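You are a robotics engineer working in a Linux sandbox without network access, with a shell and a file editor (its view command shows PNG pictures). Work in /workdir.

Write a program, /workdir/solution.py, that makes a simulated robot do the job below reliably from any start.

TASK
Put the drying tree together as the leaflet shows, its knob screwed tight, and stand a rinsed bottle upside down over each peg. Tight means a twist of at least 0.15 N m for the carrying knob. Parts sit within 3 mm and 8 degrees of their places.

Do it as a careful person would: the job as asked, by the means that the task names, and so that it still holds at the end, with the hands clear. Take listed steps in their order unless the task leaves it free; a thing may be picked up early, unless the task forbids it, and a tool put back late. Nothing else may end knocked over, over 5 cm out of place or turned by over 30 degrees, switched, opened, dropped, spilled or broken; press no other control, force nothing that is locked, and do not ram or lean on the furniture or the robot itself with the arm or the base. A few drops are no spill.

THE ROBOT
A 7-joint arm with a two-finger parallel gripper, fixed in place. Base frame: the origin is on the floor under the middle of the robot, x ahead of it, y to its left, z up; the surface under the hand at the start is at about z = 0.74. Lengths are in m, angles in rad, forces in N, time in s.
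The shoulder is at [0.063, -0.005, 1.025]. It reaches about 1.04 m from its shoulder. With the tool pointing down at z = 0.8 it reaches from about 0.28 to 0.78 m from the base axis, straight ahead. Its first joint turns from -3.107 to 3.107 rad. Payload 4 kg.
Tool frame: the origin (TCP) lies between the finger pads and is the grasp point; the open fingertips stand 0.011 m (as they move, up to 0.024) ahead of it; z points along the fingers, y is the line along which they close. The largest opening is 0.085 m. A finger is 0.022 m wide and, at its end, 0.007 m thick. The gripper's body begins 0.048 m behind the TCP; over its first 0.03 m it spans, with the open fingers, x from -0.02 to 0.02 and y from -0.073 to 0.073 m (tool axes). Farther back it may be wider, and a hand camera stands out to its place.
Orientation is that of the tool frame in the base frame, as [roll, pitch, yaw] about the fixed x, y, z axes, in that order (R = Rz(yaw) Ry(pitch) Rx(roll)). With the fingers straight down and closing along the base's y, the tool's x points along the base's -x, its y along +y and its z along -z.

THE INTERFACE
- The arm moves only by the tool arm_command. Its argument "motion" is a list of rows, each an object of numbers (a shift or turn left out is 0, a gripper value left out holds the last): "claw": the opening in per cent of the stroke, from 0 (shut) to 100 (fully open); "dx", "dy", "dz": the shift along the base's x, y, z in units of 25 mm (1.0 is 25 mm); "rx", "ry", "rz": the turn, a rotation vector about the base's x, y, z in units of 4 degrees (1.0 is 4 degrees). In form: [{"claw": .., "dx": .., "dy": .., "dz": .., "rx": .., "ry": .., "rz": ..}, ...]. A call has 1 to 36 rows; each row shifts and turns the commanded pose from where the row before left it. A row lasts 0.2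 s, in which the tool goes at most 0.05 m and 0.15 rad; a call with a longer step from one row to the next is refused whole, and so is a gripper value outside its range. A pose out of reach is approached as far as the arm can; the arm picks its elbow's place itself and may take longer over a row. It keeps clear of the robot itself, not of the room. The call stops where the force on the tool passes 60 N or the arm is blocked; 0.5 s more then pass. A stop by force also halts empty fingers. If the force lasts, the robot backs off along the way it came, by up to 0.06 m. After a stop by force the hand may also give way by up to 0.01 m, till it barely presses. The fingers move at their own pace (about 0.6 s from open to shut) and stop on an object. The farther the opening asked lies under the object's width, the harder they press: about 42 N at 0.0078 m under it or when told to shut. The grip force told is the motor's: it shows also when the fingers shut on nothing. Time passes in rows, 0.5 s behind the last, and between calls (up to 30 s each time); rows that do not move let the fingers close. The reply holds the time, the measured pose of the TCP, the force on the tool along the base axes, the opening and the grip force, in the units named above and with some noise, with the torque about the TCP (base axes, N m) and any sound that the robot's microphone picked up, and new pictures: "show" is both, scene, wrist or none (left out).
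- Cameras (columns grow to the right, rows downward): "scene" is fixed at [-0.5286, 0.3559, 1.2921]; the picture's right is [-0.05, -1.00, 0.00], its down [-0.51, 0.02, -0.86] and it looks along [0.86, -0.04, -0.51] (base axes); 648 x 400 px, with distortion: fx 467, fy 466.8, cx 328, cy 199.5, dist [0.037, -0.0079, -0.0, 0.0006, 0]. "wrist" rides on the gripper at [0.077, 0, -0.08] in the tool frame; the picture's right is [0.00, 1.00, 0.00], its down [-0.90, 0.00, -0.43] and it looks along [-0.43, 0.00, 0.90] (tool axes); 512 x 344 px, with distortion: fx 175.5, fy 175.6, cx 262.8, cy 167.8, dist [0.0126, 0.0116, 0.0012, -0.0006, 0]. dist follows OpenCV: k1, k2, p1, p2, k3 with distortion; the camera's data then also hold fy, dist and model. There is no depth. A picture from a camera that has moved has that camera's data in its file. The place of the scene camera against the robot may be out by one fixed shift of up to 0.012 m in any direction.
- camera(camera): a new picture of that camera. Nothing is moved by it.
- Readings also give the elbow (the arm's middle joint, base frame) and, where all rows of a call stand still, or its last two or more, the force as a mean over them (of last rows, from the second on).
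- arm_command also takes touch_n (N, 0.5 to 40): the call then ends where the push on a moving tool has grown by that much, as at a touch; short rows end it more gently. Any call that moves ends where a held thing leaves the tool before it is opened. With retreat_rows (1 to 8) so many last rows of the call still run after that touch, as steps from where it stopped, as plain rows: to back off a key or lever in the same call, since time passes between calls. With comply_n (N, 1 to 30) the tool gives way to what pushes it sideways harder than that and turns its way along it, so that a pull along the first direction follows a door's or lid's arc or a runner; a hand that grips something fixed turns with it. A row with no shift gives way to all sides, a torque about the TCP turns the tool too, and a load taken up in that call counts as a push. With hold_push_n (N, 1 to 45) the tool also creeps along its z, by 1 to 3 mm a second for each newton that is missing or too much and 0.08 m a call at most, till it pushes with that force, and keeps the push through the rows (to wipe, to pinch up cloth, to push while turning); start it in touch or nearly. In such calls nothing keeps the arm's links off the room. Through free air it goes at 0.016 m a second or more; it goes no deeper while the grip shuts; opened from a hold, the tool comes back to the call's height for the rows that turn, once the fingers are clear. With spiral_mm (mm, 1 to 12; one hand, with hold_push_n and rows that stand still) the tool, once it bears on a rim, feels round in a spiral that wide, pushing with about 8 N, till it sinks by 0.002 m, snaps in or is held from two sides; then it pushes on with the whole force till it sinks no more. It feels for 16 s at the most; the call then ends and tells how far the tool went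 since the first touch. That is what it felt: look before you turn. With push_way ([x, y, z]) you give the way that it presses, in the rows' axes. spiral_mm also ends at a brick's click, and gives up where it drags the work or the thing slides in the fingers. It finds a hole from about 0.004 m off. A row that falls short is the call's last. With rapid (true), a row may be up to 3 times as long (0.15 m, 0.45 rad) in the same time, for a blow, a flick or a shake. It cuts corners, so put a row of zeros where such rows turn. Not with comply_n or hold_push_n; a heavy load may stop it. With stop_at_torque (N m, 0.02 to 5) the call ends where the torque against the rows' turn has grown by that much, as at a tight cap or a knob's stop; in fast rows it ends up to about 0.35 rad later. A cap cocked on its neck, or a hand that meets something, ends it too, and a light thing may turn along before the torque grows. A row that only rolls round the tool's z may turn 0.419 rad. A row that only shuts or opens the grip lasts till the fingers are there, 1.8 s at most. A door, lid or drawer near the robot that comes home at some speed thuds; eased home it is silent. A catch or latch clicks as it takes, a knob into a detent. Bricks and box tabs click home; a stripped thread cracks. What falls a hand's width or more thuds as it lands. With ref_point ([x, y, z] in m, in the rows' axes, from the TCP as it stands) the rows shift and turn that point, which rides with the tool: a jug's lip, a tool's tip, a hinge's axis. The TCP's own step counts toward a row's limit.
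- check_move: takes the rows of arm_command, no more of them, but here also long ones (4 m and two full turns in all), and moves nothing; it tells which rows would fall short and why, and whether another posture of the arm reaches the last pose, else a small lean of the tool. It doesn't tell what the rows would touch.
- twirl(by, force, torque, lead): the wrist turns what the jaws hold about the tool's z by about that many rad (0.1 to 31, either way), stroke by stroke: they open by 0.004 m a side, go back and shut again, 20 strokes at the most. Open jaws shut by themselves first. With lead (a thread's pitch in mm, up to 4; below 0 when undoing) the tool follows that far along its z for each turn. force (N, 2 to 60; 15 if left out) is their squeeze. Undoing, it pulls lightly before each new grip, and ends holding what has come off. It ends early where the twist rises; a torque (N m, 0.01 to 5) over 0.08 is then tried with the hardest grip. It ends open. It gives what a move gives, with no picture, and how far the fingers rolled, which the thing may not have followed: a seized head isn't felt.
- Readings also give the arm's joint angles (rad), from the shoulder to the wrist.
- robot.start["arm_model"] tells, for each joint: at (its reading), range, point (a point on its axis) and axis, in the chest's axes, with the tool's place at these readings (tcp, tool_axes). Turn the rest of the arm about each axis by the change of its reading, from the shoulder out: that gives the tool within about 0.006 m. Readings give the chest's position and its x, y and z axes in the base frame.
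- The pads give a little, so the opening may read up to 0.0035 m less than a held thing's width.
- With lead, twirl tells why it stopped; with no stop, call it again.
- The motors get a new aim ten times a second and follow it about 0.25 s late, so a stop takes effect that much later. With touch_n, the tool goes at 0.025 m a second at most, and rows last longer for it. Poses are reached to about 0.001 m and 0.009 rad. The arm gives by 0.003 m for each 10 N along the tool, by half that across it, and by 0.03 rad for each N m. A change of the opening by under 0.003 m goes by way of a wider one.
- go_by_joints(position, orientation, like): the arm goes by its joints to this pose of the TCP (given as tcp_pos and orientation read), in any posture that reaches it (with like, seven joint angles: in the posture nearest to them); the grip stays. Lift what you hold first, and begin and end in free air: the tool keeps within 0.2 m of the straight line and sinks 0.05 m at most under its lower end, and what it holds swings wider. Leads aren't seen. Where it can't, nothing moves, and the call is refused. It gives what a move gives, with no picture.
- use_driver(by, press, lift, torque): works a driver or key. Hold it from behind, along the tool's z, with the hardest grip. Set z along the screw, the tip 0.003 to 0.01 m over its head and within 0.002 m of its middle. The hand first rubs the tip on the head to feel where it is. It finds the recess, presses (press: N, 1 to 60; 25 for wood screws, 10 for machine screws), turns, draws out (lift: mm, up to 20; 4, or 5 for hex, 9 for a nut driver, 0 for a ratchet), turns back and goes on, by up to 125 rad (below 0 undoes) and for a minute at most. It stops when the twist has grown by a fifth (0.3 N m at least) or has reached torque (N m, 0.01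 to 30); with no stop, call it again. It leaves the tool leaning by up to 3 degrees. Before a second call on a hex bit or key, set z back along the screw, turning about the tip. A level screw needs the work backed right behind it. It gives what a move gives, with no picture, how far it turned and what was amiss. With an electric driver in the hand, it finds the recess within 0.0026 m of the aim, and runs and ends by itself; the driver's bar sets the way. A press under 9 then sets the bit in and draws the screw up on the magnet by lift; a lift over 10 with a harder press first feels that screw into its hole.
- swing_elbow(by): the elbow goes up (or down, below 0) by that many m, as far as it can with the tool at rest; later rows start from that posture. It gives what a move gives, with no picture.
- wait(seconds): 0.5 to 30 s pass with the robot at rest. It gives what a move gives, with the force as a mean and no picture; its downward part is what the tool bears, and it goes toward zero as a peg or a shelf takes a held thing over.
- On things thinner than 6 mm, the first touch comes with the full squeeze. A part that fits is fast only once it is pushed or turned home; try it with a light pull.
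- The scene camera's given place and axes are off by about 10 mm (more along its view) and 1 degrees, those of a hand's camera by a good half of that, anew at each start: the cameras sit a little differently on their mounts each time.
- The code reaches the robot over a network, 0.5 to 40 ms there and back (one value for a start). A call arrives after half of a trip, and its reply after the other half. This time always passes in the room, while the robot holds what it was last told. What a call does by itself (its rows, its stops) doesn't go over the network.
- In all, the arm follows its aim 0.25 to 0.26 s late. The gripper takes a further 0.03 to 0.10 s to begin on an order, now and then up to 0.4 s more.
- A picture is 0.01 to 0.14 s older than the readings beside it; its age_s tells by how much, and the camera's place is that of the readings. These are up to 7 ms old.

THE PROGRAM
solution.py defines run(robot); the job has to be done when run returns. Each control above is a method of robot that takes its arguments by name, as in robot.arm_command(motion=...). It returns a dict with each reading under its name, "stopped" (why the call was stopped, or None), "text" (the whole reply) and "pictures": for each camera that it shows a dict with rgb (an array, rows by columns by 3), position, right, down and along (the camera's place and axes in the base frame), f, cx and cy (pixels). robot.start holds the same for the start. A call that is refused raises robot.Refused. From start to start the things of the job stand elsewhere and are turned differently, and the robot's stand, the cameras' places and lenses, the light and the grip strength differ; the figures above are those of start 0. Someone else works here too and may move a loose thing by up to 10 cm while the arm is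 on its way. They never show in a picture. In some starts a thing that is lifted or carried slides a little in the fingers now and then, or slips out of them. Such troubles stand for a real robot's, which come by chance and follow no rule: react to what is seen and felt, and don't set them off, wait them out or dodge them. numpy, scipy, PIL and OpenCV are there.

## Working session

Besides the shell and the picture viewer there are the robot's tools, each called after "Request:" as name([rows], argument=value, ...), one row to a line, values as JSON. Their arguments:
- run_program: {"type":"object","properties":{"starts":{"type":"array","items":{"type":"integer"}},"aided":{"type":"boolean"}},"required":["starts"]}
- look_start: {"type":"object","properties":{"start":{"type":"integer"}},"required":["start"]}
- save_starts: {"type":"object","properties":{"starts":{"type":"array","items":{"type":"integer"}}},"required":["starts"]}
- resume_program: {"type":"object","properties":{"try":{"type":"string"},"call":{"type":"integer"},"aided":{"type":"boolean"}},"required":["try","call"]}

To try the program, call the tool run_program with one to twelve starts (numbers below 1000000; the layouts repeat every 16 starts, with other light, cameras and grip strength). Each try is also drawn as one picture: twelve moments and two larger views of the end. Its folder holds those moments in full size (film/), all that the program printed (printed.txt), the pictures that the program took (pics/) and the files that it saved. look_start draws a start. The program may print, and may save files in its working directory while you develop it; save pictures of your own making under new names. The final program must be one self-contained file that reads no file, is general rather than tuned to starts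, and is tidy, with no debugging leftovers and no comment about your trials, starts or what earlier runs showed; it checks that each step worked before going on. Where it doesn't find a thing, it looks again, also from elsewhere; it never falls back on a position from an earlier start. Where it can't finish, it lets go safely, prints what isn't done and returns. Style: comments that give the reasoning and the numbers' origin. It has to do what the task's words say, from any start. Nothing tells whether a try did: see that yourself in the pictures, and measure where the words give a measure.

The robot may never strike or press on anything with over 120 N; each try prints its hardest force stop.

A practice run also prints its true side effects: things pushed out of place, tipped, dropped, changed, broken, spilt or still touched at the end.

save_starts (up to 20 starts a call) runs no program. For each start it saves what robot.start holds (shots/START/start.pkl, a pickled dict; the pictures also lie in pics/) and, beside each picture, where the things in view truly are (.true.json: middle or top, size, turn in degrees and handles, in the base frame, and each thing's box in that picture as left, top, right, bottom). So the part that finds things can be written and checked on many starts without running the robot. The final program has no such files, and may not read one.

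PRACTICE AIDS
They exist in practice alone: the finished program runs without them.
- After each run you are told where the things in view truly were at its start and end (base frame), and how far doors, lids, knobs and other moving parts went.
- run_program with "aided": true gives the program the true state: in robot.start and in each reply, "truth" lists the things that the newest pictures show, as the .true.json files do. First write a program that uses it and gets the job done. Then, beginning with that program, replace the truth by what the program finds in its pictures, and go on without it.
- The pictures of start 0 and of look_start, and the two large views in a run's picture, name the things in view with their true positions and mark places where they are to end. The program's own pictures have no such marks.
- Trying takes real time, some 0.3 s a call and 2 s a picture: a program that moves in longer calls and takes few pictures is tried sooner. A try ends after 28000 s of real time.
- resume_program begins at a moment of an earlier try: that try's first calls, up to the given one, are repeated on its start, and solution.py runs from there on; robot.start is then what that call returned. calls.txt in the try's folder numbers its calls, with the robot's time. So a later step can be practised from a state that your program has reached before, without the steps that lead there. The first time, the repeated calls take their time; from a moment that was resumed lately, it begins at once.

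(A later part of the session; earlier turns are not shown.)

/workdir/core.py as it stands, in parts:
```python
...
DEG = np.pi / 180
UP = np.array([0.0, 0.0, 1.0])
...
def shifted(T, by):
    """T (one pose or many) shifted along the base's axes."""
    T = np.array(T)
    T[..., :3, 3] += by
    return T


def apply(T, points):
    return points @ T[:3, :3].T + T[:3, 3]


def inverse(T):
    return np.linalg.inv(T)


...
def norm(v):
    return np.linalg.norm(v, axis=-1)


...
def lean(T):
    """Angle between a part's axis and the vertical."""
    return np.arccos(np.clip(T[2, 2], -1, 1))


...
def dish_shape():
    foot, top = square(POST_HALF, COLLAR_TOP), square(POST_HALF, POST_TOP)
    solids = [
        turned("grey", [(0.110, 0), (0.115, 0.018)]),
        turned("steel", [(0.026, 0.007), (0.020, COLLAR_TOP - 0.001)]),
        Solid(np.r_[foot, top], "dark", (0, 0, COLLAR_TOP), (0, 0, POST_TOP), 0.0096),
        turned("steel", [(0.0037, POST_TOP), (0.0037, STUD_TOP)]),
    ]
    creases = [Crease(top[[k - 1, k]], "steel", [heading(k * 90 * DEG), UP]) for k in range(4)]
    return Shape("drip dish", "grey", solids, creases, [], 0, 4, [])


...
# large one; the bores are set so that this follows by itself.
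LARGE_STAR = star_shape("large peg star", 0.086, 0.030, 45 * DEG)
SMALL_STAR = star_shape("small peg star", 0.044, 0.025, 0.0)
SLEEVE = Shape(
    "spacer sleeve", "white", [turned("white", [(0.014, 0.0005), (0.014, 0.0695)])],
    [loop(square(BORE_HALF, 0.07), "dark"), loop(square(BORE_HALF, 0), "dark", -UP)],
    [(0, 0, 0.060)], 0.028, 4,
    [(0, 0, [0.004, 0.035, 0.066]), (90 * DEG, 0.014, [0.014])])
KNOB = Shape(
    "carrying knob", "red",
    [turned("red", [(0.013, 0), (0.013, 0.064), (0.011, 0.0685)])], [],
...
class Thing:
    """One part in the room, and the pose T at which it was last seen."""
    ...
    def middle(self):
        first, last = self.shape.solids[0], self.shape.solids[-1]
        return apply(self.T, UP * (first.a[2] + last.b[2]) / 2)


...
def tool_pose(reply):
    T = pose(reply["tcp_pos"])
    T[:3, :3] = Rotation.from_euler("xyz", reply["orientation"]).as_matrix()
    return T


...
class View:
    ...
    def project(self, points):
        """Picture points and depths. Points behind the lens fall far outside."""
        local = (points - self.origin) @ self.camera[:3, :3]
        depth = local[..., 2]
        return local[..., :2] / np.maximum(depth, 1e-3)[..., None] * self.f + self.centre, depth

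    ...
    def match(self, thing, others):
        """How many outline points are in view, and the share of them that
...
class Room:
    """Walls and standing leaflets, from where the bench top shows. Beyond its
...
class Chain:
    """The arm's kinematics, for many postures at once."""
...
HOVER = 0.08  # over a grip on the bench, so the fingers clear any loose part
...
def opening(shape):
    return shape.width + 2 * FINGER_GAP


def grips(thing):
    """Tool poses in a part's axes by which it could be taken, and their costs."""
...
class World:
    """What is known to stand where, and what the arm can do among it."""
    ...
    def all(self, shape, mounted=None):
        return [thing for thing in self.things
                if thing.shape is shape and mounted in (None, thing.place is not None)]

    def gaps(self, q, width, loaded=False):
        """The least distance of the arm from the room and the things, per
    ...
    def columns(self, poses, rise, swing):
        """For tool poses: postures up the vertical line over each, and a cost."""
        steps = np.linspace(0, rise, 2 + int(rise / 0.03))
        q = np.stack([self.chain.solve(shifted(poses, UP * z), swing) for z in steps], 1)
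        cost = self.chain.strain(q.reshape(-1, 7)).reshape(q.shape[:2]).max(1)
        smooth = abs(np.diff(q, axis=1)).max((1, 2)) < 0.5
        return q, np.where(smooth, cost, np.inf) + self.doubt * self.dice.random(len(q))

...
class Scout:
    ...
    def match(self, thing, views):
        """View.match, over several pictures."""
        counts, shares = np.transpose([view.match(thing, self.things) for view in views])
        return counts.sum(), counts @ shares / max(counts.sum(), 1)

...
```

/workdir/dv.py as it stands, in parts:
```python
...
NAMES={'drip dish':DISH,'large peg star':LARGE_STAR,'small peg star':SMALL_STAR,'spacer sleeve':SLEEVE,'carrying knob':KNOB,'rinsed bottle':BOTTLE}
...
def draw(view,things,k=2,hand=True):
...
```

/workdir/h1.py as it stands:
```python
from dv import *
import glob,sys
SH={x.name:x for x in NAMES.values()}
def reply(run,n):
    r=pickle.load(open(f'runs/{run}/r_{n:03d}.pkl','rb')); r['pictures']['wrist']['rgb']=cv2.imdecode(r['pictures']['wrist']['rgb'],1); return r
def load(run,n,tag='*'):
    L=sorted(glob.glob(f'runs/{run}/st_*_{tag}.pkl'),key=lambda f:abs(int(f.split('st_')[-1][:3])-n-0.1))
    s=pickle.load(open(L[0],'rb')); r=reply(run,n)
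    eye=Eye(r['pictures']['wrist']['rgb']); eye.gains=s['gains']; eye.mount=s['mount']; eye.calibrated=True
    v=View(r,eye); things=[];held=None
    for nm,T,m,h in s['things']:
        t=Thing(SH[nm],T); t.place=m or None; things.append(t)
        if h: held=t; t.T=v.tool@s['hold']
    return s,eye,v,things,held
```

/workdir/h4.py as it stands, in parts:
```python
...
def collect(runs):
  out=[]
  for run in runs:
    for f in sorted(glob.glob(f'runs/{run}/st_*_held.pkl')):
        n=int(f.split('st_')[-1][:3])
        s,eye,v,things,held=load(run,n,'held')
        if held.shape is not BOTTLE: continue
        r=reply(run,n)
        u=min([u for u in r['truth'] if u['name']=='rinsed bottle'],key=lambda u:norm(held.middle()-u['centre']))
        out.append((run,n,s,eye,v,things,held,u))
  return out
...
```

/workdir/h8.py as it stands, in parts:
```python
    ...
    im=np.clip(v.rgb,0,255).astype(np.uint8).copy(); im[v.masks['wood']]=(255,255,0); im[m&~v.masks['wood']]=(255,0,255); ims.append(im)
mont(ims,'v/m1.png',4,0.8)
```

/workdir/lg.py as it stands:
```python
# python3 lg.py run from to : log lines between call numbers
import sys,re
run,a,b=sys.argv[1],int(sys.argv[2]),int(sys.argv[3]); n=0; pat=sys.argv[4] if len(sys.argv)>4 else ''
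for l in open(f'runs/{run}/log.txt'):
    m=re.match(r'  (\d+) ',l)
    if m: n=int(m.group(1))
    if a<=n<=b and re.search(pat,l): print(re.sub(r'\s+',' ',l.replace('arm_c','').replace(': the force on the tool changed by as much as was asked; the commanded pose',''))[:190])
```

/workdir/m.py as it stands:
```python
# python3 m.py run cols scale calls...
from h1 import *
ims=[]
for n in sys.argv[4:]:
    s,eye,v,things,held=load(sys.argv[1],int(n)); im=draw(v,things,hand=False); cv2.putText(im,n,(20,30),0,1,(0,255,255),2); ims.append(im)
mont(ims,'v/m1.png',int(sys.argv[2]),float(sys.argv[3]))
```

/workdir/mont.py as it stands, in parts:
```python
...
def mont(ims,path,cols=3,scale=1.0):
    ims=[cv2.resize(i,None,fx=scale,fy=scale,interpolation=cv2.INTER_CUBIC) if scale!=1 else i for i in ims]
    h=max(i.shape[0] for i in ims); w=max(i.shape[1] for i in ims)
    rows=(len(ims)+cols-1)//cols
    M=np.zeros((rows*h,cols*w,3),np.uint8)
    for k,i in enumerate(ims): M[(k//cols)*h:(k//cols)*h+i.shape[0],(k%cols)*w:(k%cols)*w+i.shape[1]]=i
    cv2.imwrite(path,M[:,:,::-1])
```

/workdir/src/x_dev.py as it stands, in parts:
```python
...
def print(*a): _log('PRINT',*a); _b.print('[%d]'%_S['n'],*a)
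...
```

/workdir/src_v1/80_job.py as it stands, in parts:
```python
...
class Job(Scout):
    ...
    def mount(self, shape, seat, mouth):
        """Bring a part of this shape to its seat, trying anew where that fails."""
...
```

```bash
cd /workdir && cat > sl.py <<'E'
# true slides: the held part's true middle in tool axes, minus what the grip gave
from h1 import *
MID={'large peg star':.031,'small peg star':.031,'spacer sleeve':.035,'carrying knob':.034,'bottle':.0554}
for run in sys.argv[1:]:
    last=None; out=[]
    for f in sorted(glob.glob(f'runs/{run}/st_*_held.pkl')):
        s=pickle.load(open(f,'rb')); n=s['n']; r=pickle.load(open(f'runs/{run}/r_{n:03d}.pkl','rb'))
        nm=[t[0] for t in s['things'] if t[3]][0]; T=tool_pose(r)
        est=apply(s['first'],UP*MID[nm]); L=[apply(inverse(T),np.array(u['centre'])) for u in r['truth'] if NAMES.get(u['name']) is SH[nm]]
        if not L: continue
        c=min(L,key=lambda c:norm(c-est))
        key=(nm,tuple(np.round([t[1] for t in s['things'] if not t[2] and not t[3] and t[0]!='drip dish'][0][:2,3],4)) if any(not t[2] and not t[3] and t[0]!='drip dish' for t in s['things']) else 0,sum(t[2] for t in s['things']))
        if key!=last: ref=est; out.append(f'\n  {n} {nm[:5]}'); last=key
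        out.append(str(np.round((c-ref)*1e3).astype(int).tolist()).replace(' ',''))
    print(run,*out[:400])
E
python3 sl.py 011_start{3,4,5,6,7,8,9,10,11,12,13,14} | cut -c1-150; grep -c SLID runs/011_*/log.txt | tr '\n' ' '; grep heard runs/011_*/log.txt | cut -c1-60,100-200
```

```text
011_start3 
  41 large [0,0,0] [0,0,1] [0,1,-1] [0,0,-1] [1,1,0] [0,0,0] 
  77 space [0,0,-1] [0,0,0] [-1,0,0]
011_start4 
  39 large [-1,0,0] [-1,-1,0] [-1,0,0] 
  61 space [-1,0,0] [0,0,0] [0,0,0] [0,0,-2] [1,0,-3] [1,1,-2] [1,0,-2] [1,0,-2] [0,0,-2] [0,0,-2] [0,0,-2] [0,0,-2] [0,0,-2] [0,0,-2] [1,0,-2] [0,0,-
011_start5 
  42 large [-1,-1,-1] [-1,-1,0] [0,0,0] [0,0,0] 
  67 space [0,0,0] [-1,0,0] [-1,0,0] [-1,0,0] [-1,0,0]
011_start6 
  39 large [1,0,0] [0,0,0] [1,0,1] 
  61 space [0,0,0] [1,0,0] [1,0,0] 
  89 small [0,-1,1] [1,0,0] [0,0,0] 
  114 carry [1,0,-2] [1,0,-1] [2,0,-1]
011_start7 
  44 large [-1,1,0] [-1,0,1] [-1,0,-1] [1,-1,-1] [2,-2,0] [4,-2,0] [3,-3,0]
011_start8 
  39 large [-1,0,0] [-1,0,0] [0,1,0] [0,0,0] 
  65 space [0,0,0] [0,0,0] [0,0,0]
011_start9 
  40 large [0,0,0] [0,0,0] [0,0,0] 
  64 space [-1,0,0] [0,0,1] [0,0,0] 
  92 small [-1,1,0] [0,0,0] [0,0,0] 
  118 carry [1,0,-1] [1,0,-1] [1,0,0] [1,-1,-1] 
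  156 bottl [0,0,-1] [0,0,0] [0,0,0]
011_start10 
  41 large [1,0,0] [1,0,0] [1,0,0] 
  65 space [1,0,0] [0,0,0] [1,0,0] [1,0,0] [1,0,0] [0,0,0] 
  100 small [1,0,0] [0,0,0] [1,0,0] 
  125 carry [1,0,-1] [1,0,-1] [1,0,-1] 
  161 bottl [2,0,-1] [2,0,0] [2,-1,-1] 
  187 bottl [0,1,0] [0,0,-1] [1,1,0] 
  213 bottl [1,0,0] [1,0,-1] [1,0,0] 
  238 bottl [1,-1,1] [1,-1,0] [1,-1,0] 
  262 bottl [1,0,-1] [1,0,0] [1,0,0] 
  329 bottl [1,1,0] [2,0,-1] [2,1,0] 
  386 bottl [1,0,-1] [1,1,-1] [1,0,0] 
  411 bottl [1,0,0] [2,0,0] [1,-1,0] [1,0,0]
011_start11 
  40 large [1,0,-1] [1,0,0] [1,0,-1] 
  65 space [0,0,0] [0,-1,0] [0,0,0] 
  93 small [1,-1,0] [0,0,0] [1,0,0] 
  118 carry [1,0,0] [1,0,-1] [1,0,-1] 
  151 bottl [0,-1,-1] [-1,0,-1] [-1,0,-1] 
  177 bottl [0,0,-1] [0,0,-1] [0,0,-1] 
  204 bottl [0,0,-1] [0,1,-1] [0,1,-1] 
  237 bottl [0,0,-1] [0,0,-1] [0,-1,-1] 
  264 bottl [1,1,0] [0,1,-1] [1,1,-1] 
  290 bottl [0,0,-1] [0,0,-2] [1,0,-1] 
  318 bottl [-1,0,-1] [-1,0,-1] [-1,0,-1] [-1,0,0] [-1,0,-1] [-1,0,-1] 
  419 bottl [0,0,-1] [0,0,0] [1,1,-1] 
  445 bottl [0,0,-1] [-1,0,-1] [-1,1,-1] [-26,-1,22] [-26,0,21] [-26,0,22]
011_start12 
  39 large [0,0,0] [1,0,0] [1,0,0] 
  61 space [0,0,1] [0,0,0] [0,1,0] 
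  89 small [-1,0,0] [-1,1,0] [-1,0,0] 
  113 carry [1,0,-1] [1,0,-1] [1,0,-1] 
  147 bottl [0,0,-1] [0,-1,-1] [0,0,-1] 
  173 bottl [1,-1,0] [1,0,0] [1,0,-1] 
  199 bottl [1,-1,0] [1,-2,0] [1,-1,0] 
  226 bottl [1,0,-1] [0,-1,-1] [1,-1,-1] 
  251 bottl [1,0,0] [0,0,0] [0,1,0] 
  277 bottl [0,-1,-1] [1,0,-1] [1,0,-1] 
  303 bottl [2,-1,0] [2,0,-1] [2,-1,0] 
  330 bottl [1,-1,-1] [1,-1,-1] [1,-1,0]
011_start13 
  40 large [0,-1,-1] [0,0,-1] [1,-1,0] 
  63 space [0,0,0] [0,1,0] [0,0,0] [0,0,0] 
  97 small [-1,1,0] [0,0,0] [0,0,0] 
  122 carry [2,0,-1] [1,0,0] [1,0,-1] 
  156 bottl [2,1,0] [2,1,-1] [2,1,0] 
  182 bottl [2,0,0] [2,1,0] [2,1,0] 
  210 bottl [2,1,-1] [2,0,-1] [2,0,-1] 
  237 bottl [2,0,0] [2,0,-1] [2,0,-1] 
  263 bottl [1,0,0] [2,0,0] [2,1,0] 
  289 bottl [2,-1,0] [2,-1,0] [2,-1,0] 
  315 bottl [1,0,0] [1,1,0] [1,1,0] 
  340 bottl [2,-1,0] [3,0,0] [2,0,0]
011_start14 
  40 large [0,0,-1] [0,0,0] [-1,1,0] 
  62 space [-1,0,0] [0,0,0] [-1,0,0] 
  93 small [2,1,0] [2,0,1] [1,1,0] 
  118 carry [1,0,-1] [2,0,-1] [2,0,-1] 
  152 bottl [1,0,-1] [0,1,-2] [0,0,-1] 
  178 bottl [0,0,0] [0,1,0] [0,0,0] [0,0,0] 
  209 bottl [-2,0,-1] [-2,0,0] [-2,0,0] 
  235 bottl [0,1,-1] [0,0,0] [0,0,-1] 
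  263 bottl [1,0,-1] [1,0,-1] [1,0,-1] 
  289 bottl [0,-1,-1] [0,-1,-1] [0,0,0] 
  315 bottl [0,1,-1] [0,0,-1] [0,0,-1] 
  340 bottl [0,1,-1] [-1,0,0] [0,0,-1] [-18,0,8] [-18,0,8] [-18,0,8]
runs/011_start10/log.txt:1 runs/011_start11/log.txt:2 runs/011_start12/log.txt:0 runs/011_start13/log.txt:0 runs/011_start14/log.txt:1 runs/011_start3/log.txt:0 runs/011_start4/log.txt:1 runs/011_start5/log.txt:0 runs/011_start6/log.txt:1 runs/011_start7/log.txt:0 runs/011_start8/log.txt:0 runs/011_start9/log.txt:0 runs/011_start6/log.txt:  121 265s arm_c claw45   d [ 1.  -038.5  heard:thud
runs/011_start6/log.txt:  122 266s arm_c    d [-0.7 -0.9 34.z264.4 F [-0.6, -0.1, 0.5] w38.5  heard:thud, thud
```

```bash
cd /workdir && python3 lg.py 011_start4 80 112 | cut -c1-150; echo; python3 lg.py 011_start7 44 66 'HELD|touch|claw| d \[' | cut -c1-150
```

```text
 80 191s claw47 d [ 0. 0. -0.1] z279.8 F [0.09, 0.15, 0.43] w40.4 
 81 203s go_by d [-13.8 -20.4 -31.2] q [0.9, 0.41, -0.02, 1.54, 0.16, 1.13, 1.9] z248.6 F [-0.9, 0.4, 0.1] w40.4 
 82 204s go_by d [ 13.2 21.1 -47.7] q [0.9, 0.51, -0.02, 1.54, 0.18, 1.03, 1.89] z200.9 F [-0.5, -0.5, -0.7] w40.4 
 83 205s pic d [0.1 0.1 0. ] z200.9 F [-0.17, 0.11, 0.45] w40.4 
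 TRACK spacer [ 4. -0.8 -1.5] lean 8.5/0 yaw -0.6 26/1.00 
 SETTLE spacer [ 4. -0.8 -1.5] lean 8.5/0 yaw -0.6 26/1.00 
 85 206s d [-0.2 0.2 0.3] res [ 0.6 0.2 -0.1 -0. 0.1 0.3] z201.2 F [0.2, 0.1, -0.4] w40.4 
 86 210s touch d [ -1.5 -0.9 -80. ] res [-0.9 -0.7 -0.1 -0. 0.1 -0.2] z121.2 F [0.4, 0.6, -0.5] w40.4 
 87 211s claw0 d [0.2 0.2 0.1] z121.3 F [0.41, 0.76, -0.02] w27.7 
 88 212s d [ 0. -0.2 80.2] res [ 0. -0.2 0.3 0.3 0. -0. ] z201.5 F [1.5, 2.6, -0.7] w27.7 
PUT at [ 0. 0. 52.] slant 0 camz 0.00 
 89 215s go_by d [ 54.4 -122.9 70.4] q [0.61, 0.35, -0.07, 1.55, 0.18, 1.18, 1.88] z271.9 F [-0.2, 0.7, -0.2] w27.7 
 90 218s go_by d [-74.1 100.3 45.1] q [0.83, 0.4, -0.01, 1.32, 0.0, 1.42, 1.28] z317.0 F [0.1, -0.1, 0.6] w27.7 
 91 219s go_by d [ 21.8 23.6 -48.9] q [0.82, 0.5, -0.01, 1.32, 0.01, 1.32, 1.27] z268.1 F [-0.4, 0.5, -0.7] w27.7 
 92 219s pic d [ 0. -0.1 0.1] z268.2 F [-0.02, 0.04, -0.23] w27.7 
 HELD spacer [-0.8 1.5 1.7] lean 10.6/13 yaw -43.8 73/0.82 change [12.9 0.1 -4.4 -0.1 10.7 1.2] SLID 
 TREE drip d [-23.7 46.7 -0.3] lean 0.0/0 yaw 3.9 161/0.05 large [-23.9 47. -0.4] lean 0.5/0 yaw 4.0 232/0.00 
 93 221s d [0. 0. 0.] res [0. 0. 0.1 0. 0. 0. ] z268.2 F [0.2, 0.1, -0.3] w27.7 
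PRINT Trouble: the dish is no longer where it was 
 94 226s touch d [ 0. -0.5 112.7] res [ 0. -0.5 0.9 -0.1 0.1 0. ] z380.9 F [-0.4, -0.6, 0.0] w27.7 
 95 227s d [ 0. 0. -3.2] res [-0.2 0.3 -2. 0. -0. -0.3] z377.7 F [0.9, -1.5, -1.2] w27.7 
 96 228s pic d [-0.2 -0.1 0.4] z378.1 F [-0.04, -0.16, -0.22] w27.7 
 97 238s go_by d [ 0.6 -0.1 0.9] q [0.85, 0.48, 0.03, 1.0, -0.02, 1.67, -1.59] z379.0 F [-0.9, -0.7, -1.2] w27.7 
 98 238s pic d [0. 0. 0.] z379.0 F [-0.07, 0.0, -0.4] w27.7 
 99 240s go_by d [-29.5 -32.5 47.7] q [0.84, 0.38, 0.03, 1.0, -0.01, 1.77, -1.59] z426.7 F [-0.9, -0.2, -0.4] w27.7 
 100 240s go_by d [ 53.9 -10.4 -46.3] q [0.74, 0.44, 0.0, 1.06, 0.0, 1.64, -1.7] z380.4 F [-0.2, -0.3, -0.3] w27.7 
 101 241s pic d [ 0.2 0. -0.4] z380.0 F [0.41, 0.14, -0.06] w27.7 
 102 245s go_by d [-0.2 0. 0.2] q [0.72, 0.44, -0.02, 1.05, 0.01, 1.65, -0.54] z380.2 F [0.2, 0.5, 0.1] w27.7 
 103 246s pic d [-0.1 0.1 0. ] z380.2 F [-0.05, 0.27, -0.15] w27.7 
 104 250s go_by d [-31.8 -28.6 47.3] q [0.71, 0.34, -0.03, 1.06, 0.01, 1.74, 0.65] z427.5 F [0.1, -0.1, -0.2] w27.7 
 105 251s go_by d [ 32. 28.1 -47.6] q [0.71, 0.44, -0.03, 1.06, 0.01, 1.64, 0.65] z379.9 F [-0.1, -0.2, 0.4] w27.7 
 106 252s pic d [-0.2 -0.1 0.3] z380.2 F [-0.09, -0.23, -0.01] w27.7 
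 107 256s go_by d [ 0. 0.2 -0.4] q [0.69, 0.44, -0.08, 1.06, 0.03, 1.65, 1.81] z379.8 F [0.3, -1.1, 0.5] w27.7 
 108 257s pic d [0. 0. 0.] z379.8 F [-0.37, 0.26, -0.14] w27.7 
DISH drip d [0. 0.3 0. ] lean 0.0/0 yaw 1.1 
PUT at [ 0. 0. 52.] slant 11 camz -0.18 
 109 262s go_by d [-31.7 -29.7 46.8] q [0.68, 0.34, -0.09, 1.06, 0.04, 1.75, 1.81] z426.6 F [-0.6, 0.2, -0.4] w27.7 
 110 264s go_by d [ 31.3 26.2 -161.9] q [0.84, 0.51, 0.01, 1.33, 0.17, 1.37, 1.21] z264.7 F [-0.4, 0.6, -0.2] w27.7 
 111 265s pic d [0.1 0. 0.5] z265.2 F [-0.03, 0.23, 0.11] w27.7 
 HELD spacer [-0.6 0.8 1.1] lean 0.3/3 yaw -44.4 75/0.84 change [ 0.3 0.1 -0. -0.1 0.2 -0.4] 
 TREE drip d [ 0. 0.3 -0. ] lean 0.0/0 yaw 1.1 174/0.99 large [-0.8 0.2 -0.1] lean 0.5/0 yaw -0.1 266/0.99 
 112 267s touch d [ -0.8 1.3 -25.9] res [-0.3 0.8 -0.8 -0.1 -0.2 0.1] z239.3 F [0.6, -0.2, -0.3] w27.7 

 44 173s pic d [-0.1 -0.1 0.3] z234.8 F [0.24, 0.16, -0.37] w14.4 
 HELD large [-0.8 0.6 -0.2] lean 0.4/0 yaw 0.2 559/0.89 change [-0.2 0.7 0.5 0.4 -0.2 0.1] 
 TREE drip d [-0.7 0.4 -0. ] lean 0.0/0 yaw 1.5 145/1.00 
 45 174s touch d [ -1.1 -1. -25.3] res [-0.6 -0.7 0.2 -0.1 -0. 0.2] z209.5 F [-0.2, -0.4, 1.2] w14.4 
 46 175s pic d [0. 0.1 0. ] z209.5 F [0.05, -0.33, -0.11] w14.4 
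 HELD large [-0.6 0.4 0.4] lean 0.1/0 yaw -0.2 561/0.89 change [-0.2 -0.2 -0.3 -0.1 0.1 0. ] 
 TREE drip d [-0.6 0.2 -0. ] lean 0.0/0 yaw 1.5 167/1.00 
 47 177s touch d [ 1.3 0.8 -17.3] res [ 0.7 0. -1. 0. -0. 0.2] z192.2 F [-1.0, 0.5, 0.4] w14.4 
 48 178s touch d [-0.3 0.9 -5.6] res [ 0.4 0.9 0.4 -0. -0.1 -0.3] z186.6 F [-0.3, 0.3, -0.7] w14.4 
 49 179s touch d [-0.5 -0.6 -8.8] res [-0.1 0.3 4.6 0.1 -0.1 -0.1] z177.8 F [-0.2, -0.4, -0.4] w14.4 stopped in row 3 now lies on the ro stopped in ro
 50 180s claw0 d [ 0.2 0. -0.2] z177.6 F [0.25, -0.05, -0.51] w14.4 
 51 180s pic d [-0.1 -0.1 0. ] z177.6 F [0.3, -0.19, -0.64] w14.4 
 HELD large [-0.8 0.6 0.1] lean 0.4/1 yaw -0.4 536/0.87 change [ 0.4 0.1 -0.9 -0.2 0.1 -0.1] 
 TREE drip d [-0.3 0.5 -0. ] lean 0.0/0 yaw 1.5 187/1.00 
 52 183s d [ 0.9 -0.4 2.3] res [-0.5 -0.3 0.3 0. -0.1 0. ] z179.9 F [0.2, 0.0, -0.9] w14.4 
 53 184s touch d [ 0.1 0.5 -7.3] res [-0.4 0.2 -0. -0. 0. 0.3] z172.6 F [-1.0, -0.6, -0.1] w14.4 
 54 189s touch d [ 0.2 0. -97. ] res [-0.2 0.2 14. 0.1 -0. -0. ] z75.6 F [0.0, -0.7, 0.5] w13.7 stopped in row 22 now lies on the r stopped in row 22:
 55 190s claw0 d [ 0.6 0.1 -0.7] z74.9 F [-0.9, -1.88, 0.02] w13.7 
 56 191s pic d [0. 0. 0.] z74.9 F [-1.36, -2.46, -0.01] w13.7 
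 HELD large [-0.8 0.7 -0.4] lean 0.2/1 yaw -0.5 545/0.82 change [ 1.8 -0.8 0.5 -0.2 0.2 -1. ] 
 TREE drip d [-0.8 0.8 0. ] lean 0.0/0 yaw 1.5 168/0.87 
 57 193s d [-0.8 -0.1 1.8] res [-0.1 1. -0.2 -0. 0.3 0.3] z76.7 F [-1.9, -1.2, -1.5] w13.7 
 58 195s touch d [ 0.2 -0.5 -10.4] res [ 0.1 0.5 3.7 0.2 -0.2 -0.3] z66.3 F [-1.4, 1.2, -0.4] w13.7 stopped in row 3 now lies on the ro stopped in row
 59 195s claw0 d [0. 0. 0.] z66.3 F [-0.67, 2.39, -0.71] w13.7 
 60 196s pic d [0. 0. 0.] z66.3 F [-1.03, 2.15, -0.79] w13.7 
 HELD large [-0.6 1.2 0.1] lean 0.4/0 yaw 0.3 535/0.80 change [ 1. -0.7 -0.1 0. -0.2 -1.1] 
 TREE drip d [-0.5 0.9 0.1] lean 0.0/0 yaw 1.4 158/0.85 
 61 198s d [-1.2 0. 1.6] res [-0.7 -1.2 -0.4 -0.1 -0.3 0.1] z67.9 F [-1.3, 1.4, -1.2] w13.7 
 62 200s touch d [ 1.7 0.4 -2.4] res [ 1. -0.8 3.1 -0.1 0.2 -0.3] z65.5 F [-1.2, -0.6, 0.1] w13.7 stopped in row 2 now lies on the ro stopped in row 2
 63 200s claw0 d [-0.1 0.2 0. ] z65.5 F [-0.72, -1.42, -0.35] w13.7 
 64 201s pic d [-0.1 0.1 -0.1] z65.4 F [-0.73, -2.48, -0.03] w13.7 
 HELD large [-1. 1.5 1. ] lean 0.6/0 yaw -0.2 534/0.79 change [ 2.6 -0.7 -1. 0.1 0.4 -0.7] 
 TREE drip d [-0.8 0.9 0.1] lean 0.0/0 yaw 1.3 158/0.85 
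 65 204s d [-0.9 -0.4 1.3] res [-0.5 0.8 -0.7 0. -0.2 0. ] z66.7 F [-0.6, 2.0, -1.8] w13.7 
 66 205s touch d [ 0.2 -0.4 -4. ] res [-0.3 0.4 1.1 0.2 -0.2 0.2] z62.7 F [-1.0, 2.6, -0.6] w13.7 
```

```bash
cd /workdir && cat > h9.py <<'E'
from h1 import *
ims=[]
for run,n in (('011_start6',114),('011_start6',116),('011_start9',118),('011_start13',122),('011_start14',118),('011_start12',113)):
    s,eye,v,things,held=load(run,n,'held'); r=reply(run,n)
    s0=pickle.load(open(f'runs/{run}/st_{(114 if run[-1]=="6" else n):03d}_held.pkl','rb')); held.T=v.tool@s0['first']
    c=[u['centre'] for u in r['truth'] if u['name']=='carrying knob'][0]; print(run,v.match(held,things),(c-apply(held.T,UP*.034))*1e3,eye.mount[:3,3]*1e3,lean(s0['first'])/DEG)
    held.T=shifted(held.T,c-apply(held.T,UP*.034)); print('   at truth',v.match(held,things))
    im=draw(v,[held],k=4,hand=False); q=(v.project(held.middle()[None])[0][0]*4).astype(int); ims.append(im[max(0,q[1]-260):max(0,q[1]-260)+480,q[0]-200:q[0]+200])
mont(ims,'v/m1.png',3,1)
E
python3 h9.py
```

```text
011_start6 (84, 0.7976190476190477) [-1.82 -0.66  1.1 ] [-0.63 -7.35 -1.02] 149.8051641116394
   at truth (86, 0.7906976744186046)
011_start6 (84, 0.7976190476190477) [-0.96 -0.53  0.25] [-0.63 -7.35 -1.02] 149.8051641116394
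   at truth (85, 0.8)
011_start9 (57, 0.9122807017543859) [0.72 1.19 0.8 ] [ 0.55  0.59 -5.61] 179.7708060420547
   at truth (58, 0.9310344827586207)
011_start13 (59, 0.8983050847457628) [1.46 0.96 0.8 ] [ 6.42 -3.96 -7.67] 179.8854198586051
   at truth (59, 0.8983050847457628)
011_start14 (52, 0.6730769230769231) [1.35 0.19 1.  ] [  2.98  -0.09 -17.03] 179.99998244046833
   at truth (52, 0.6923076923076923)
011_start12 (55, 0.9272727272727272) [ 0.52 -0.94  1.1 ] [-4.62  1.41 -8.57] 179.88538626974508
   at truth (56, 0.9285714285714286)
```

View /workdir/v/m1.png

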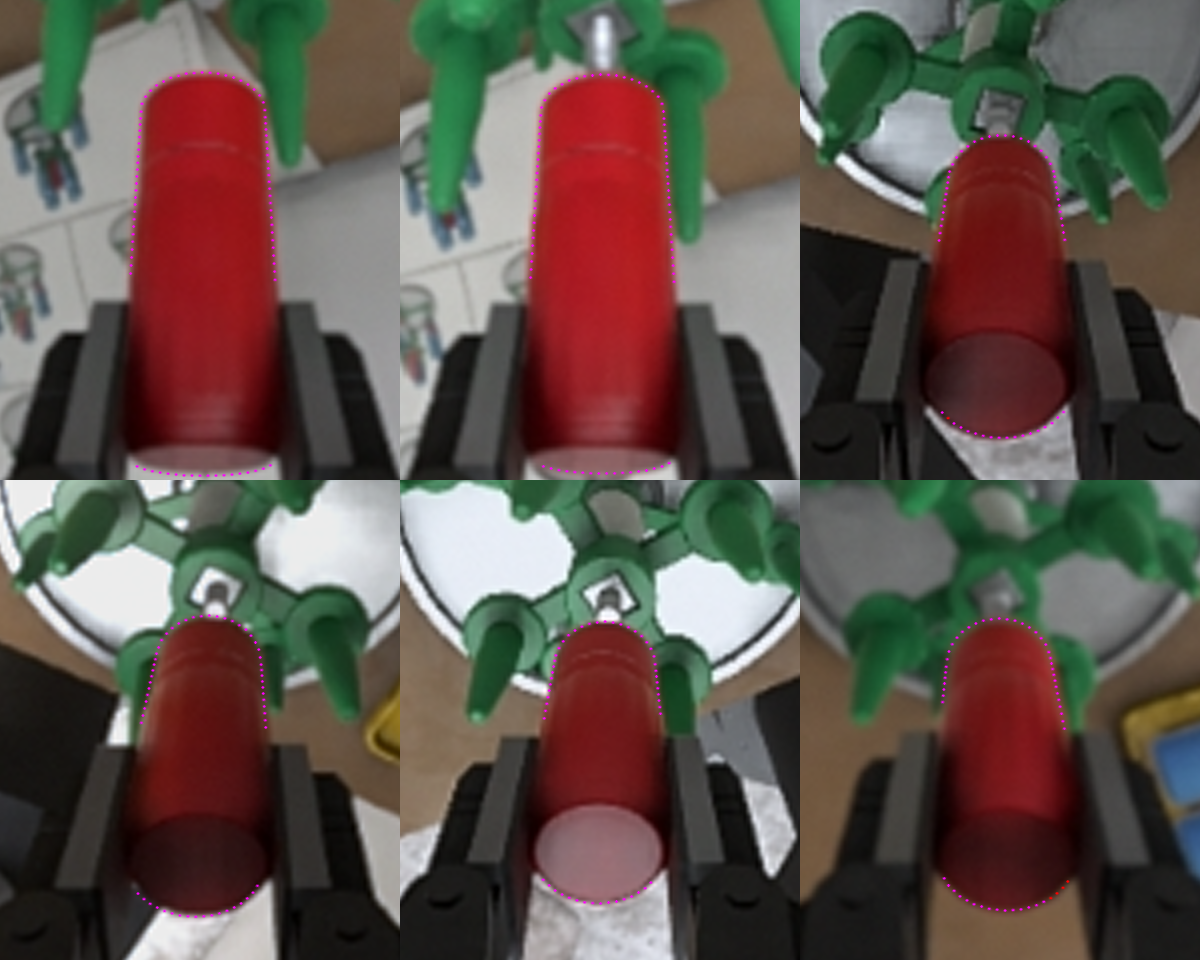

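```bash
cd /workdir && grep -h REFUSED runs/011_start*/log.txt | sed 's/go_by_joints go_by_joints was refused: it found no way there; nothing moved//' | cut -c1-150; grep -c REFUSED runs/011_start*/log.txt | tr '\n' ' '; echo; python3 lg.py 011_start10 281 300 'go_by|PUT|TAKE|PRINT' | cut -c1-130;  python3 lg.py 011_start11 318 322 'TREE|HELD|PRINT'; python3 lg.py 011_start11 342 343 'TREE|PRINT';python3 lg.py 011_start11 378 380 'TREE|PRINT'; for r in "9 165 176" "11 455 469" "14 350 387"; do python3 lg.py 011_start$r 'TRACK|PRINT|FINISH'; done
```

```text
  285 REFUSED  [1.44, 0.22, -0.04, 1.96, 0.97, 1.65, 0.74] -> [1.72, 0.37, 0.0, 1.96, 0.97, 1.49, 0.75]
  287 REFUSED  [1.55, 0.29, -0.06, 1.96, 0.98, 1.58, 0.74] -> [1.72, 0.37, 0.0, 1.96, 0.97, 1.49, 0.75]
  289 REFUSED  [1.58, 0.33, -0.1, 1.96, 0.98, 1.55, 0.73] -> [1.72, 0.37, 0.0, 1.96, 0.97, 1.49, 0.75]
  291 REFUSED  [1.46, 0.22, -0.02, 1.96, 0.97, 1.64, 0.74] -> [1.72, 0.37, 0.0, 1.96, 0.97, 1.49, 0.75]
  293 REFUSED  [1.55, 0.29, -0.05, 1.96, 0.98, 1.58, 0.74] -> [1.72, 0.37, 0.0, 1.96, 0.97, 1.49, 0.75]
  295 REFUSED  [1.59, 0.33, -0.09, 1.96, 0.98, 1.55, 0.74] -> [1.72, 0.37, 0.0, 1.96, 0.97, 1.49, 0.75]
  297 REFUSED  [1.47, 0.22, -0.01, 1.96, 0.97, 1.64, 0.74] -> [1.72, 0.37, 0.0, 1.96, 0.97, 1.49, 0.75]
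  299 REFUSED  [1.56, 0.3, -0.04, 1.96, 0.98, 1.58, 0.74] -> [1.72, 0.37, 0.0, 1.96, 0.97, 1.49, 0.75]
  301 REFUSED  [1.6, 0.34, -0.08, 1.96, 0.98, 1.55, 0.73] -> [1.72, 0.37, 0.0, 1.96, 0.97, 1.49, 0.75]
  320 REFUSED  [1.33, 0.14, -0.09, 1.91, 0.9, 1.6, 0.87] -> [1.67, 0.29, 0.0, 1.91, 0.89, 1.44, 0.88]
  322 REFUSED  [1.46, 0.22, -0.1, 1.91, 0.9, 1.53, 0.87] -> [1.67, 0.29, 0.0, 1.91, 0.89, 1.44, 0.88]
  324 REFUSED  [1.53, 0.26, -0.09, 1.91, 0.9, 1.5, 0.87] -> [1.67, 0.29, 0.0, 1.91, 0.89, 1.44, 0.88]
  352 REFUSED  [1.02, 0.49, -0.02, 1.36, 0.56, 1.76, -0.94] -> [1.66, 0.32, 0.0, 1.73, 0.9, 1.57, 0.93]
  354 REFUSED  [1.32, 0.4, -0.04, 1.55, 0.74, 1.67, -0.01] -> [1.66, 0.32, 0.0, 1.73, 0.9, 1.57, 0.93]
  356 REFUSED  [1.45, 0.36, -0.07, 1.64, 0.83, 1.63, 0.44] -> [1.66, 0.32, 0.0, 1.73, 0.9, 1.57, 0.93]
  358 REFUSED  [1.45, 0.26, -0.06, 1.64, 0.83, 1.73, 0.44] -> [1.66, 0.32, 0.0, 1.73, 0.9, 1.57, 0.93]
  360 REFUSED  [1.52, 0.3, -0.08, 1.68, 0.87, 1.66, 0.67] -> [1.66, 0.32, 0.0, 1.73, 0.9, 1.57, 0.93]
  362 REFUSED  [1.56, 0.31, -0.08, 1.7, 0.89, 1.62, 0.79] -> [1.66, 0.32, 0.0, 1.73, 0.9, 1.57, 0.93]
  363 REFUSED  [1.56, 0.31, -0.08, 1.7, 0.89, 1.62, 0.79] -> [1.66, 0.32, 0.0, 1.73, 0.9, 1.57, 0.93]
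  365 REFUSED  [1.57, 0.32, -0.1, 1.72, 0.91, 1.61, 0.84] -> [1.66, 0.32, 0.0, 1.73, 0.9, 1.57, 0.93]
  367 REFUSED  [1.57, 0.32, -0.11, 1.72, 0.91, 1.61, 0.87] -> [1.66, 0.32, 0.0, 1.73, 0.9, 1.57, 0.93]
  313 REFUSED  [1.24, 0.72, -0.1, 0.74, 0.26, 1.94, 2.74] -> [0.52, 0.65, -0.03, 1.22, -0.53, 1.84, 1.03]
  6 REFUSED  [1.6, 0.3, 0.05, 1.35, -0.01, 1.49, 1.6] -> [1.56, 0.06, 0.0, 1.71, -0.01, 1.02, 0.02]
runs/011_start10/log.txt:21 runs/011_start11/log.txt:1 runs/011_start12/log.txt:0 runs/011_start13/log.txt:0 runs/011_start14/log.txt:0 runs/011_start3/log.txt:0 runs/011_start4/log.txt:0 runs/011_start5/log.txt:0 runs/011_start6/log.txt:0 runs/011_start7/log.txt:1 runs/011_start8/log.txt:0 runs/011_start9/log.txt:0 
PUT at [-44. 0. 7.5] slant 62 camz -0.88 
 283 711s go_by d [-127.1 54.1 135.1] q [0.87, 0.61, 0.0, 1.47, 0.49, 1.67, -0.92] z254.3 F [-0.4, -0.4, -0.8] w38.5 
 284 717s go_by d [-64.2 29.4 131.4] q [1.44, 0.22, -0.04, 1.96, 0.97, 1.65, 0.74] z385.7 F [-0.2, -0.1, 0.2] w38.5 
 285 REFUSED go_by_joints go_by_joints was refused: it found no way there; nothing moved [1.44, 0.22, -0.04, 1.96, 0.97, 1.65, 0.7
 286 718s go_by d [-27.7 57.4 -33.1] q [1.55, 0.29, -0.06, 1.96, 0.98, 1.58, 0.74] z352.6 F [-0.4, -0.5, 0.8] w38.5 
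 287 REFUSED go_by_joints go_by_joints was refused: it found no way there; nothing moved [1.55, 0.29, -0.06, 1.96, 0.98, 1.58, 0.7
 288 719s go_by d [-18.5 26.6 -17. ] q [1.58, 0.33, -0.1, 1.96, 0.98, 1.55, 0.73] z335.6 F [-1.0, 0.1, -0.4] w38.5 
 289 REFUSED go_by_joints go_by_joints was refused: it found no way there; nothing moved [1.58, 0.33, -0.1, 1.96, 0.98, 1.55, 0.73
PRINT Trouble: go_by_joints was refused: it found no way there; nothing moved 
PUT at [-44. 0. 7.5] slant 62 camz -0.88 
 290 721s go_by d [ 47. -84.7 49.9] q [1.46, 0.22, -0.02, 1.96, 0.97, 1.64, 0.74] z385.5 F [-0.1, 0.9, 0.4] w38.5 
 291 REFUSED go_by_joints go_by_joints was refused: it found no way there; nothing moved [1.46, 0.22, -0.02, 1.96, 0.97, 1.64, 0.7
 292 723s go_by d [-28. 57.2 -32.3] q [1.55, 0.29, -0.05, 1.96, 0.98, 1.58, 0.74] z353.2 F [-0.3, -0.3, -0.1] w38.5 
 293 REFUSED go_by_joints go_by_joints was refused: it found no way there; nothing moved [1.55, 0.29, -0.05, 1.96, 0.98, 1.58, 0.7
 294 724s go_by d [-17.9 26.2 -17. ] q [1.59, 0.33, -0.09, 1.96, 0.98, 1.55, 0.74] z336.2 F [-0.5, 0.2, -0.3] w38.5 
 295 REFUSED go_by_joints go_by_joints was refused: it found no way there; nothing moved [1.59, 0.33, -0.09, 1.96, 0.98, 1.55, 0.7
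PRINT Trouble: go_by_joints was refused: it found no way there; nothing moved 
PUT at [-44. 0. 7.5] slant 62 camz -0.88 
 296 726s go_by d [ 45.8 -82. 48.7] q [1.47, 0.22, -0.01, 1.96, 0.97, 1.64, 0.74] z384.9 F [0.6, 0.2, 0.3] w38.5 
 297 REFUSED go_by_joints go_by_joints was refused: it found no way there; nothing moved [1.47, 0.22, -0.01, 1.96, 0.97, 1.64, 0.7
 298 728s go_by d [-28.6 56.4 -32.6] q [1.56, 0.3, -0.04, 1.96, 0.98, 1.58, 0.74] z352.3 F [-1.3, 0.7, -0.4] w38.5 
 299 REFUSED go_by_joints go_by_joints was refused: it found no way there; nothing moved [1.56, 0.3, -0.04, 1.96, 0.98, 1.58, 0.74
 300 729s go_by d [-17.9 25.5 -17.2] q [1.6, 0.34, -0.08, 1.96, 0.98, 1.55, 0.73] z335.1 F [0.7, 0.1, 0.2] w38.5 
 HELD bottle [-0.1 -1. -0. ] lean 0.3/179 139/0.94 change [-0.4 -0.2 -1.7 0. -0.1 -0.3] 
 TREE drip d [ 0.7 -0.7 -0.1] lean 0.0/0 yaw -1.1 0/0.00 large [-0.3 -0.6 0.3] lean 0.4/0 yaw -0.1 0/0.00 small [-0.7 -1.2 -0.1] lean 0.2/0 yaw -0.1 20/0.90 
 HELD bottle [ 0.1 -1.5 -0.6] lean 0.3/179 126/0.94 change [-0.1 -0.1 -0.2 -0. 0.1 0. ] 
 TREE drip d [ 0.7 -0.7 -0.1] lean 0.0/0 yaw -1.1 0/0.00 large [-0.3 -0.6 0.3] lean 0.4/0 yaw -0.1 0/0.00 small [-0.7 -1.2 -0.1] lean 0.2/0 yaw -0.1 69/0.67 
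PRINT Trouble: the dish is no longer where it was 
 TREE drip d [ 0.5 -0.4 -0. ] lean 0.0/0 yaw 2.3 0/0.00 large [-0.5 -0.3 0.4] lean 0.4/0 yaw 3.3 0/0.00 small [-0.9 -0.9 -0. ] lean 0.2/0 yaw 0.3 67/0.54 
PRINT Trouble: the dish is no longer where it was 
 TREE drip d [ 0.5 -0.4 0. ] lean 0.0/0 yaw -0.9 0/0.00 large [-0.6 -0.3 0.4] lean 0.4/0 yaw 0.1 0/0.00 small [-1. -0.9 0. ] lean 0.2/0 yaw 0.1 69/0.67 
PRINT Trouble: the dish is no longer where it was 
 TRACK bottle [ 0.8 -0.8 -0.4] lean 0.2/180 133/0.98 off [ 2.9 -2. -0.5] 
 TRACK bottle [ 0.2 0.1 -2.3] lean 0.5/180 53/0.77 53/0.77 52/1.00 off [ 2.7 -1.6 -2.3] 
PRINT Trouble: the bottle does not sit right 
 TRACK bottle [ 1.1 -0.7 -0.2] lean 0.0/180 8/0.88 off [0. 0. 0.] 
 TRACK bottle [ 5.6 -2.9 0.3] lean 8.2/180 50/0.96 46/0.39 64/0.83 off [ 4.2 -2.7 0.6] 
PRINT Trouble: the bottle does not sit right 
 TRACK bottle [ 0.4 -2.3 0.1] lean 0.0/180 15/0.47 off [0. 0. 0.] 
 TRACK bottle [-0.4 -0.1 -0.3] lean 1.2/180 38/0.76 34/0.65 61/0.97 off [-1.1 2.5 -0.3] 
FINISH 
 TRACK bottle [-0.3 -0.1 -0.4] lean 0.9/180 68/0.99 70/0.86 48/0.65 off [-0.1 2.7 -0.4] 
 TRACK bottle [-0.3 -1.1 -1.3] lean 0.1/180 55/0.73 13/1.00 0/0.00 off [-0.4 0.8 -1.3] 
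 TRACK bottle [-0.4 -0.7 -0.8] lean 0.2/180 13/0.92 55/0.85 38/0.89 off [-1. 1.4 -1. ] 
 TRACK bottle [-0.4 0.2 -0.2] lean 0.3/180 66/0.80 41/0.88 40/1.00 off [-0.9 0. -0.3] 
 TRACK bottle [-0.6 -1. -0.2] lean 0.2/180 72/0.90 69/0.97 45/0.78 off [ 0.7 -0.1 -0.6] 
 TRACK bottle [-0.4 -0.2 -0.6] lean 0.1/180 36/0.94 70/0.64 33/0.97 off [-0.1 1.5 -0.4] 
 TRACK bottle [ 0.3 -0.1 -0.9] lean 0.1/180 57/0.79 58/0.71 14/1.00 off [ 1.3 1.1 -0.9] 
 TRACK bottle [-1.6 -0.3 -1.2] lean 0.3/180 0/0.00 0/0.00 53/1.00 off [-2.3 1.5 -1.5] 
 TRACK bottle [-1. 1.7 -1.9] lean 2.4/180 50/0.78 39/0.79 49/0.84 off [-1.7 3.5 -2.2] 
PRINT Trouble: the bottle does not sit right 
FINISH 
```

```bash
cd /workdir && cat > t5.py <<'E'
from h1 import *
def world(run,n,tag='pick'):
    L=sorted(glob.glob(f'runs/{run}/st_*_{tag}.pkl'),key=lambda f:abs(int(f.split('st_')[-1][:3])-n-0.1)); s=pickle.load(open(L[0],'rb'))
    st=pickle.load(open('shots/%d/start.pkl'%(int(run.split('start')[1])%16),'rb')); W=World(Chain(st)); W.room=Room.__new__(Room); W.room.__dict__.update(s['room'])
    for nm,T,m,h in s['things']:
        t=Thing(SH[nm],T); t.place=m or None; W.things.append(t)
    return W,s
if __name__=='__main__':
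    W,s=world('011_start7',72); t=W.all(SLEEVE)[0]; print([round(o-t.T[:3,3]@n,3) for n,o in W.room.planes], (t.T[:3,3]@W.room.back-W.room.front))
    P,c=grips(t); q,cost=W.columns(t.T@P,HOVER,0); ok=np.nonzero(cost<9)[0]; print(len(P),len(ok))
    g=np.array([W.gaps(q[i],opening(SLEEVE)).min() for i in ok]); o=np.argsort(-g)[:8]; print(g[o]*1e3,c[ok][o],cost[ok][o])
    print([np.round(r[0],2).tolist() for r in W.room.rods[2::2]])
E
python3 t5.py; python3 m.py 011_start7 2 0.7 23 25
```

```text
[np.float64(0.014), np.float64(0.181), np.float64(1.053), np.float64(0.761)] 0.2976442783513963
30 0
[] [] []
[[-0.29, 1.29, 0.74], [-0.27, 1.27, 0.74], [-0.26, 1.26, 0.74], [-0.24, 1.25, 0.74], [-0.23, 1.23, 0.74], [-0.22, 1.22, 0.74], [-0.2, 1.2, 0.74], [-0.19, 1.19, 0.74], [-0.17, 1.18, 0.74], [-0.15, 1.17, 0.74], [-0.14, 1.16, 0.74], [-0.12, 1.15, 0.74], [-0.11, 1.12, 0.74], [-0.1, 1.11, 0.74], [-0.09, 1.09, 0.74], [-0.07, 1.08, 0.74], [-0.06, 1.06, 0.74], [-0.05, 1.05, 0.74], [-0.03, 1.03, 0.74], [-0.02, 1.02, 0.74], [-0.0, 1.01, 0.74], [0.01, 0.99, 0.74], [0.02, 0.98, 0.74], [0.04, 0.96, 0.74], [0.05, 0.95, 0.74], [0.07, 0.94, 0.74], [0.08, 0.92, 0.74], [0.1, 0.91, 0.74], [0.11, 0.89, 0.74], [0.12, 0.88, 0.74], [0.14, 0.86, 0.74], [0.15, 0.85, 0.74], [0.17, 0.84, 0.74], [0.18, 0.82, 0.74], [0.19, 0.81, 0.74], [0.59, 0.41, 0.74], [0.6, 0.4, 0.74], [0.62, 0.38, 0.74], [0.63, 0.37, 0.74], [0.65, 0.36, 0.74], [0.66, 0.34, 0.74], [0.68, 0.33, 0.74], [0.69, 0.31, 0.74], [0.7, 0.3, 0.74], [0.72, 0.28, 0.74], [0.73, 0.27, 0.74], [0.75, 0.26, 0.74], [0.76, 0.24, 0.74], [0.77, 0.23, 0.74], [0.79, 0.21, 0.74], [0.8, 0.2, 0.74], [0.82, 0.19, 0.74], [0.83, 0.17, 0.74], [0.84, 0.16, 0.74], [0.86, 0.14, 0.74], [0.87, 0.13, 0.74], [0.89, 0.11, 0.74], [0.91, 0.11, 0.74], [0.95, 0.12, 0.74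]]Traceback (most recent call last):
  File "/workdir/m.py", line 5, in <module>
    s,eye,v,things,held=load(sys.argv[1],int(n)); im=draw(v,things,hand=False); cv2.putText(im,n,(20,30),0,1,(0,255,255),2); ims.append(im)
                        ~~~~^^^^^^^^^^^^^^^^^^^^
  File "/workdir/h1.py", line 8, in load
    s=pickle.load(open(L[0],'rb')); r=reply(run,n)
                                      ~~~~~^^^^^^^
  File "/workdir/h1.py", line 5, in reply
    r=pickle.load(open(f'runs/{run}/r_{n:03d}.pkl','rb')); r['pictures']['wrist']['rgb']=cv2.imdecode(r['pictures']['wrist']['rgb'],1); return r
                  ~~~~^^^^^^^^^^^^^^^^^^^^^^^^^^^^^^^^^^
FileNotFoundError: [Errno 2] No such file or directory: 'runs/011_start7/r_023.pkl'
```

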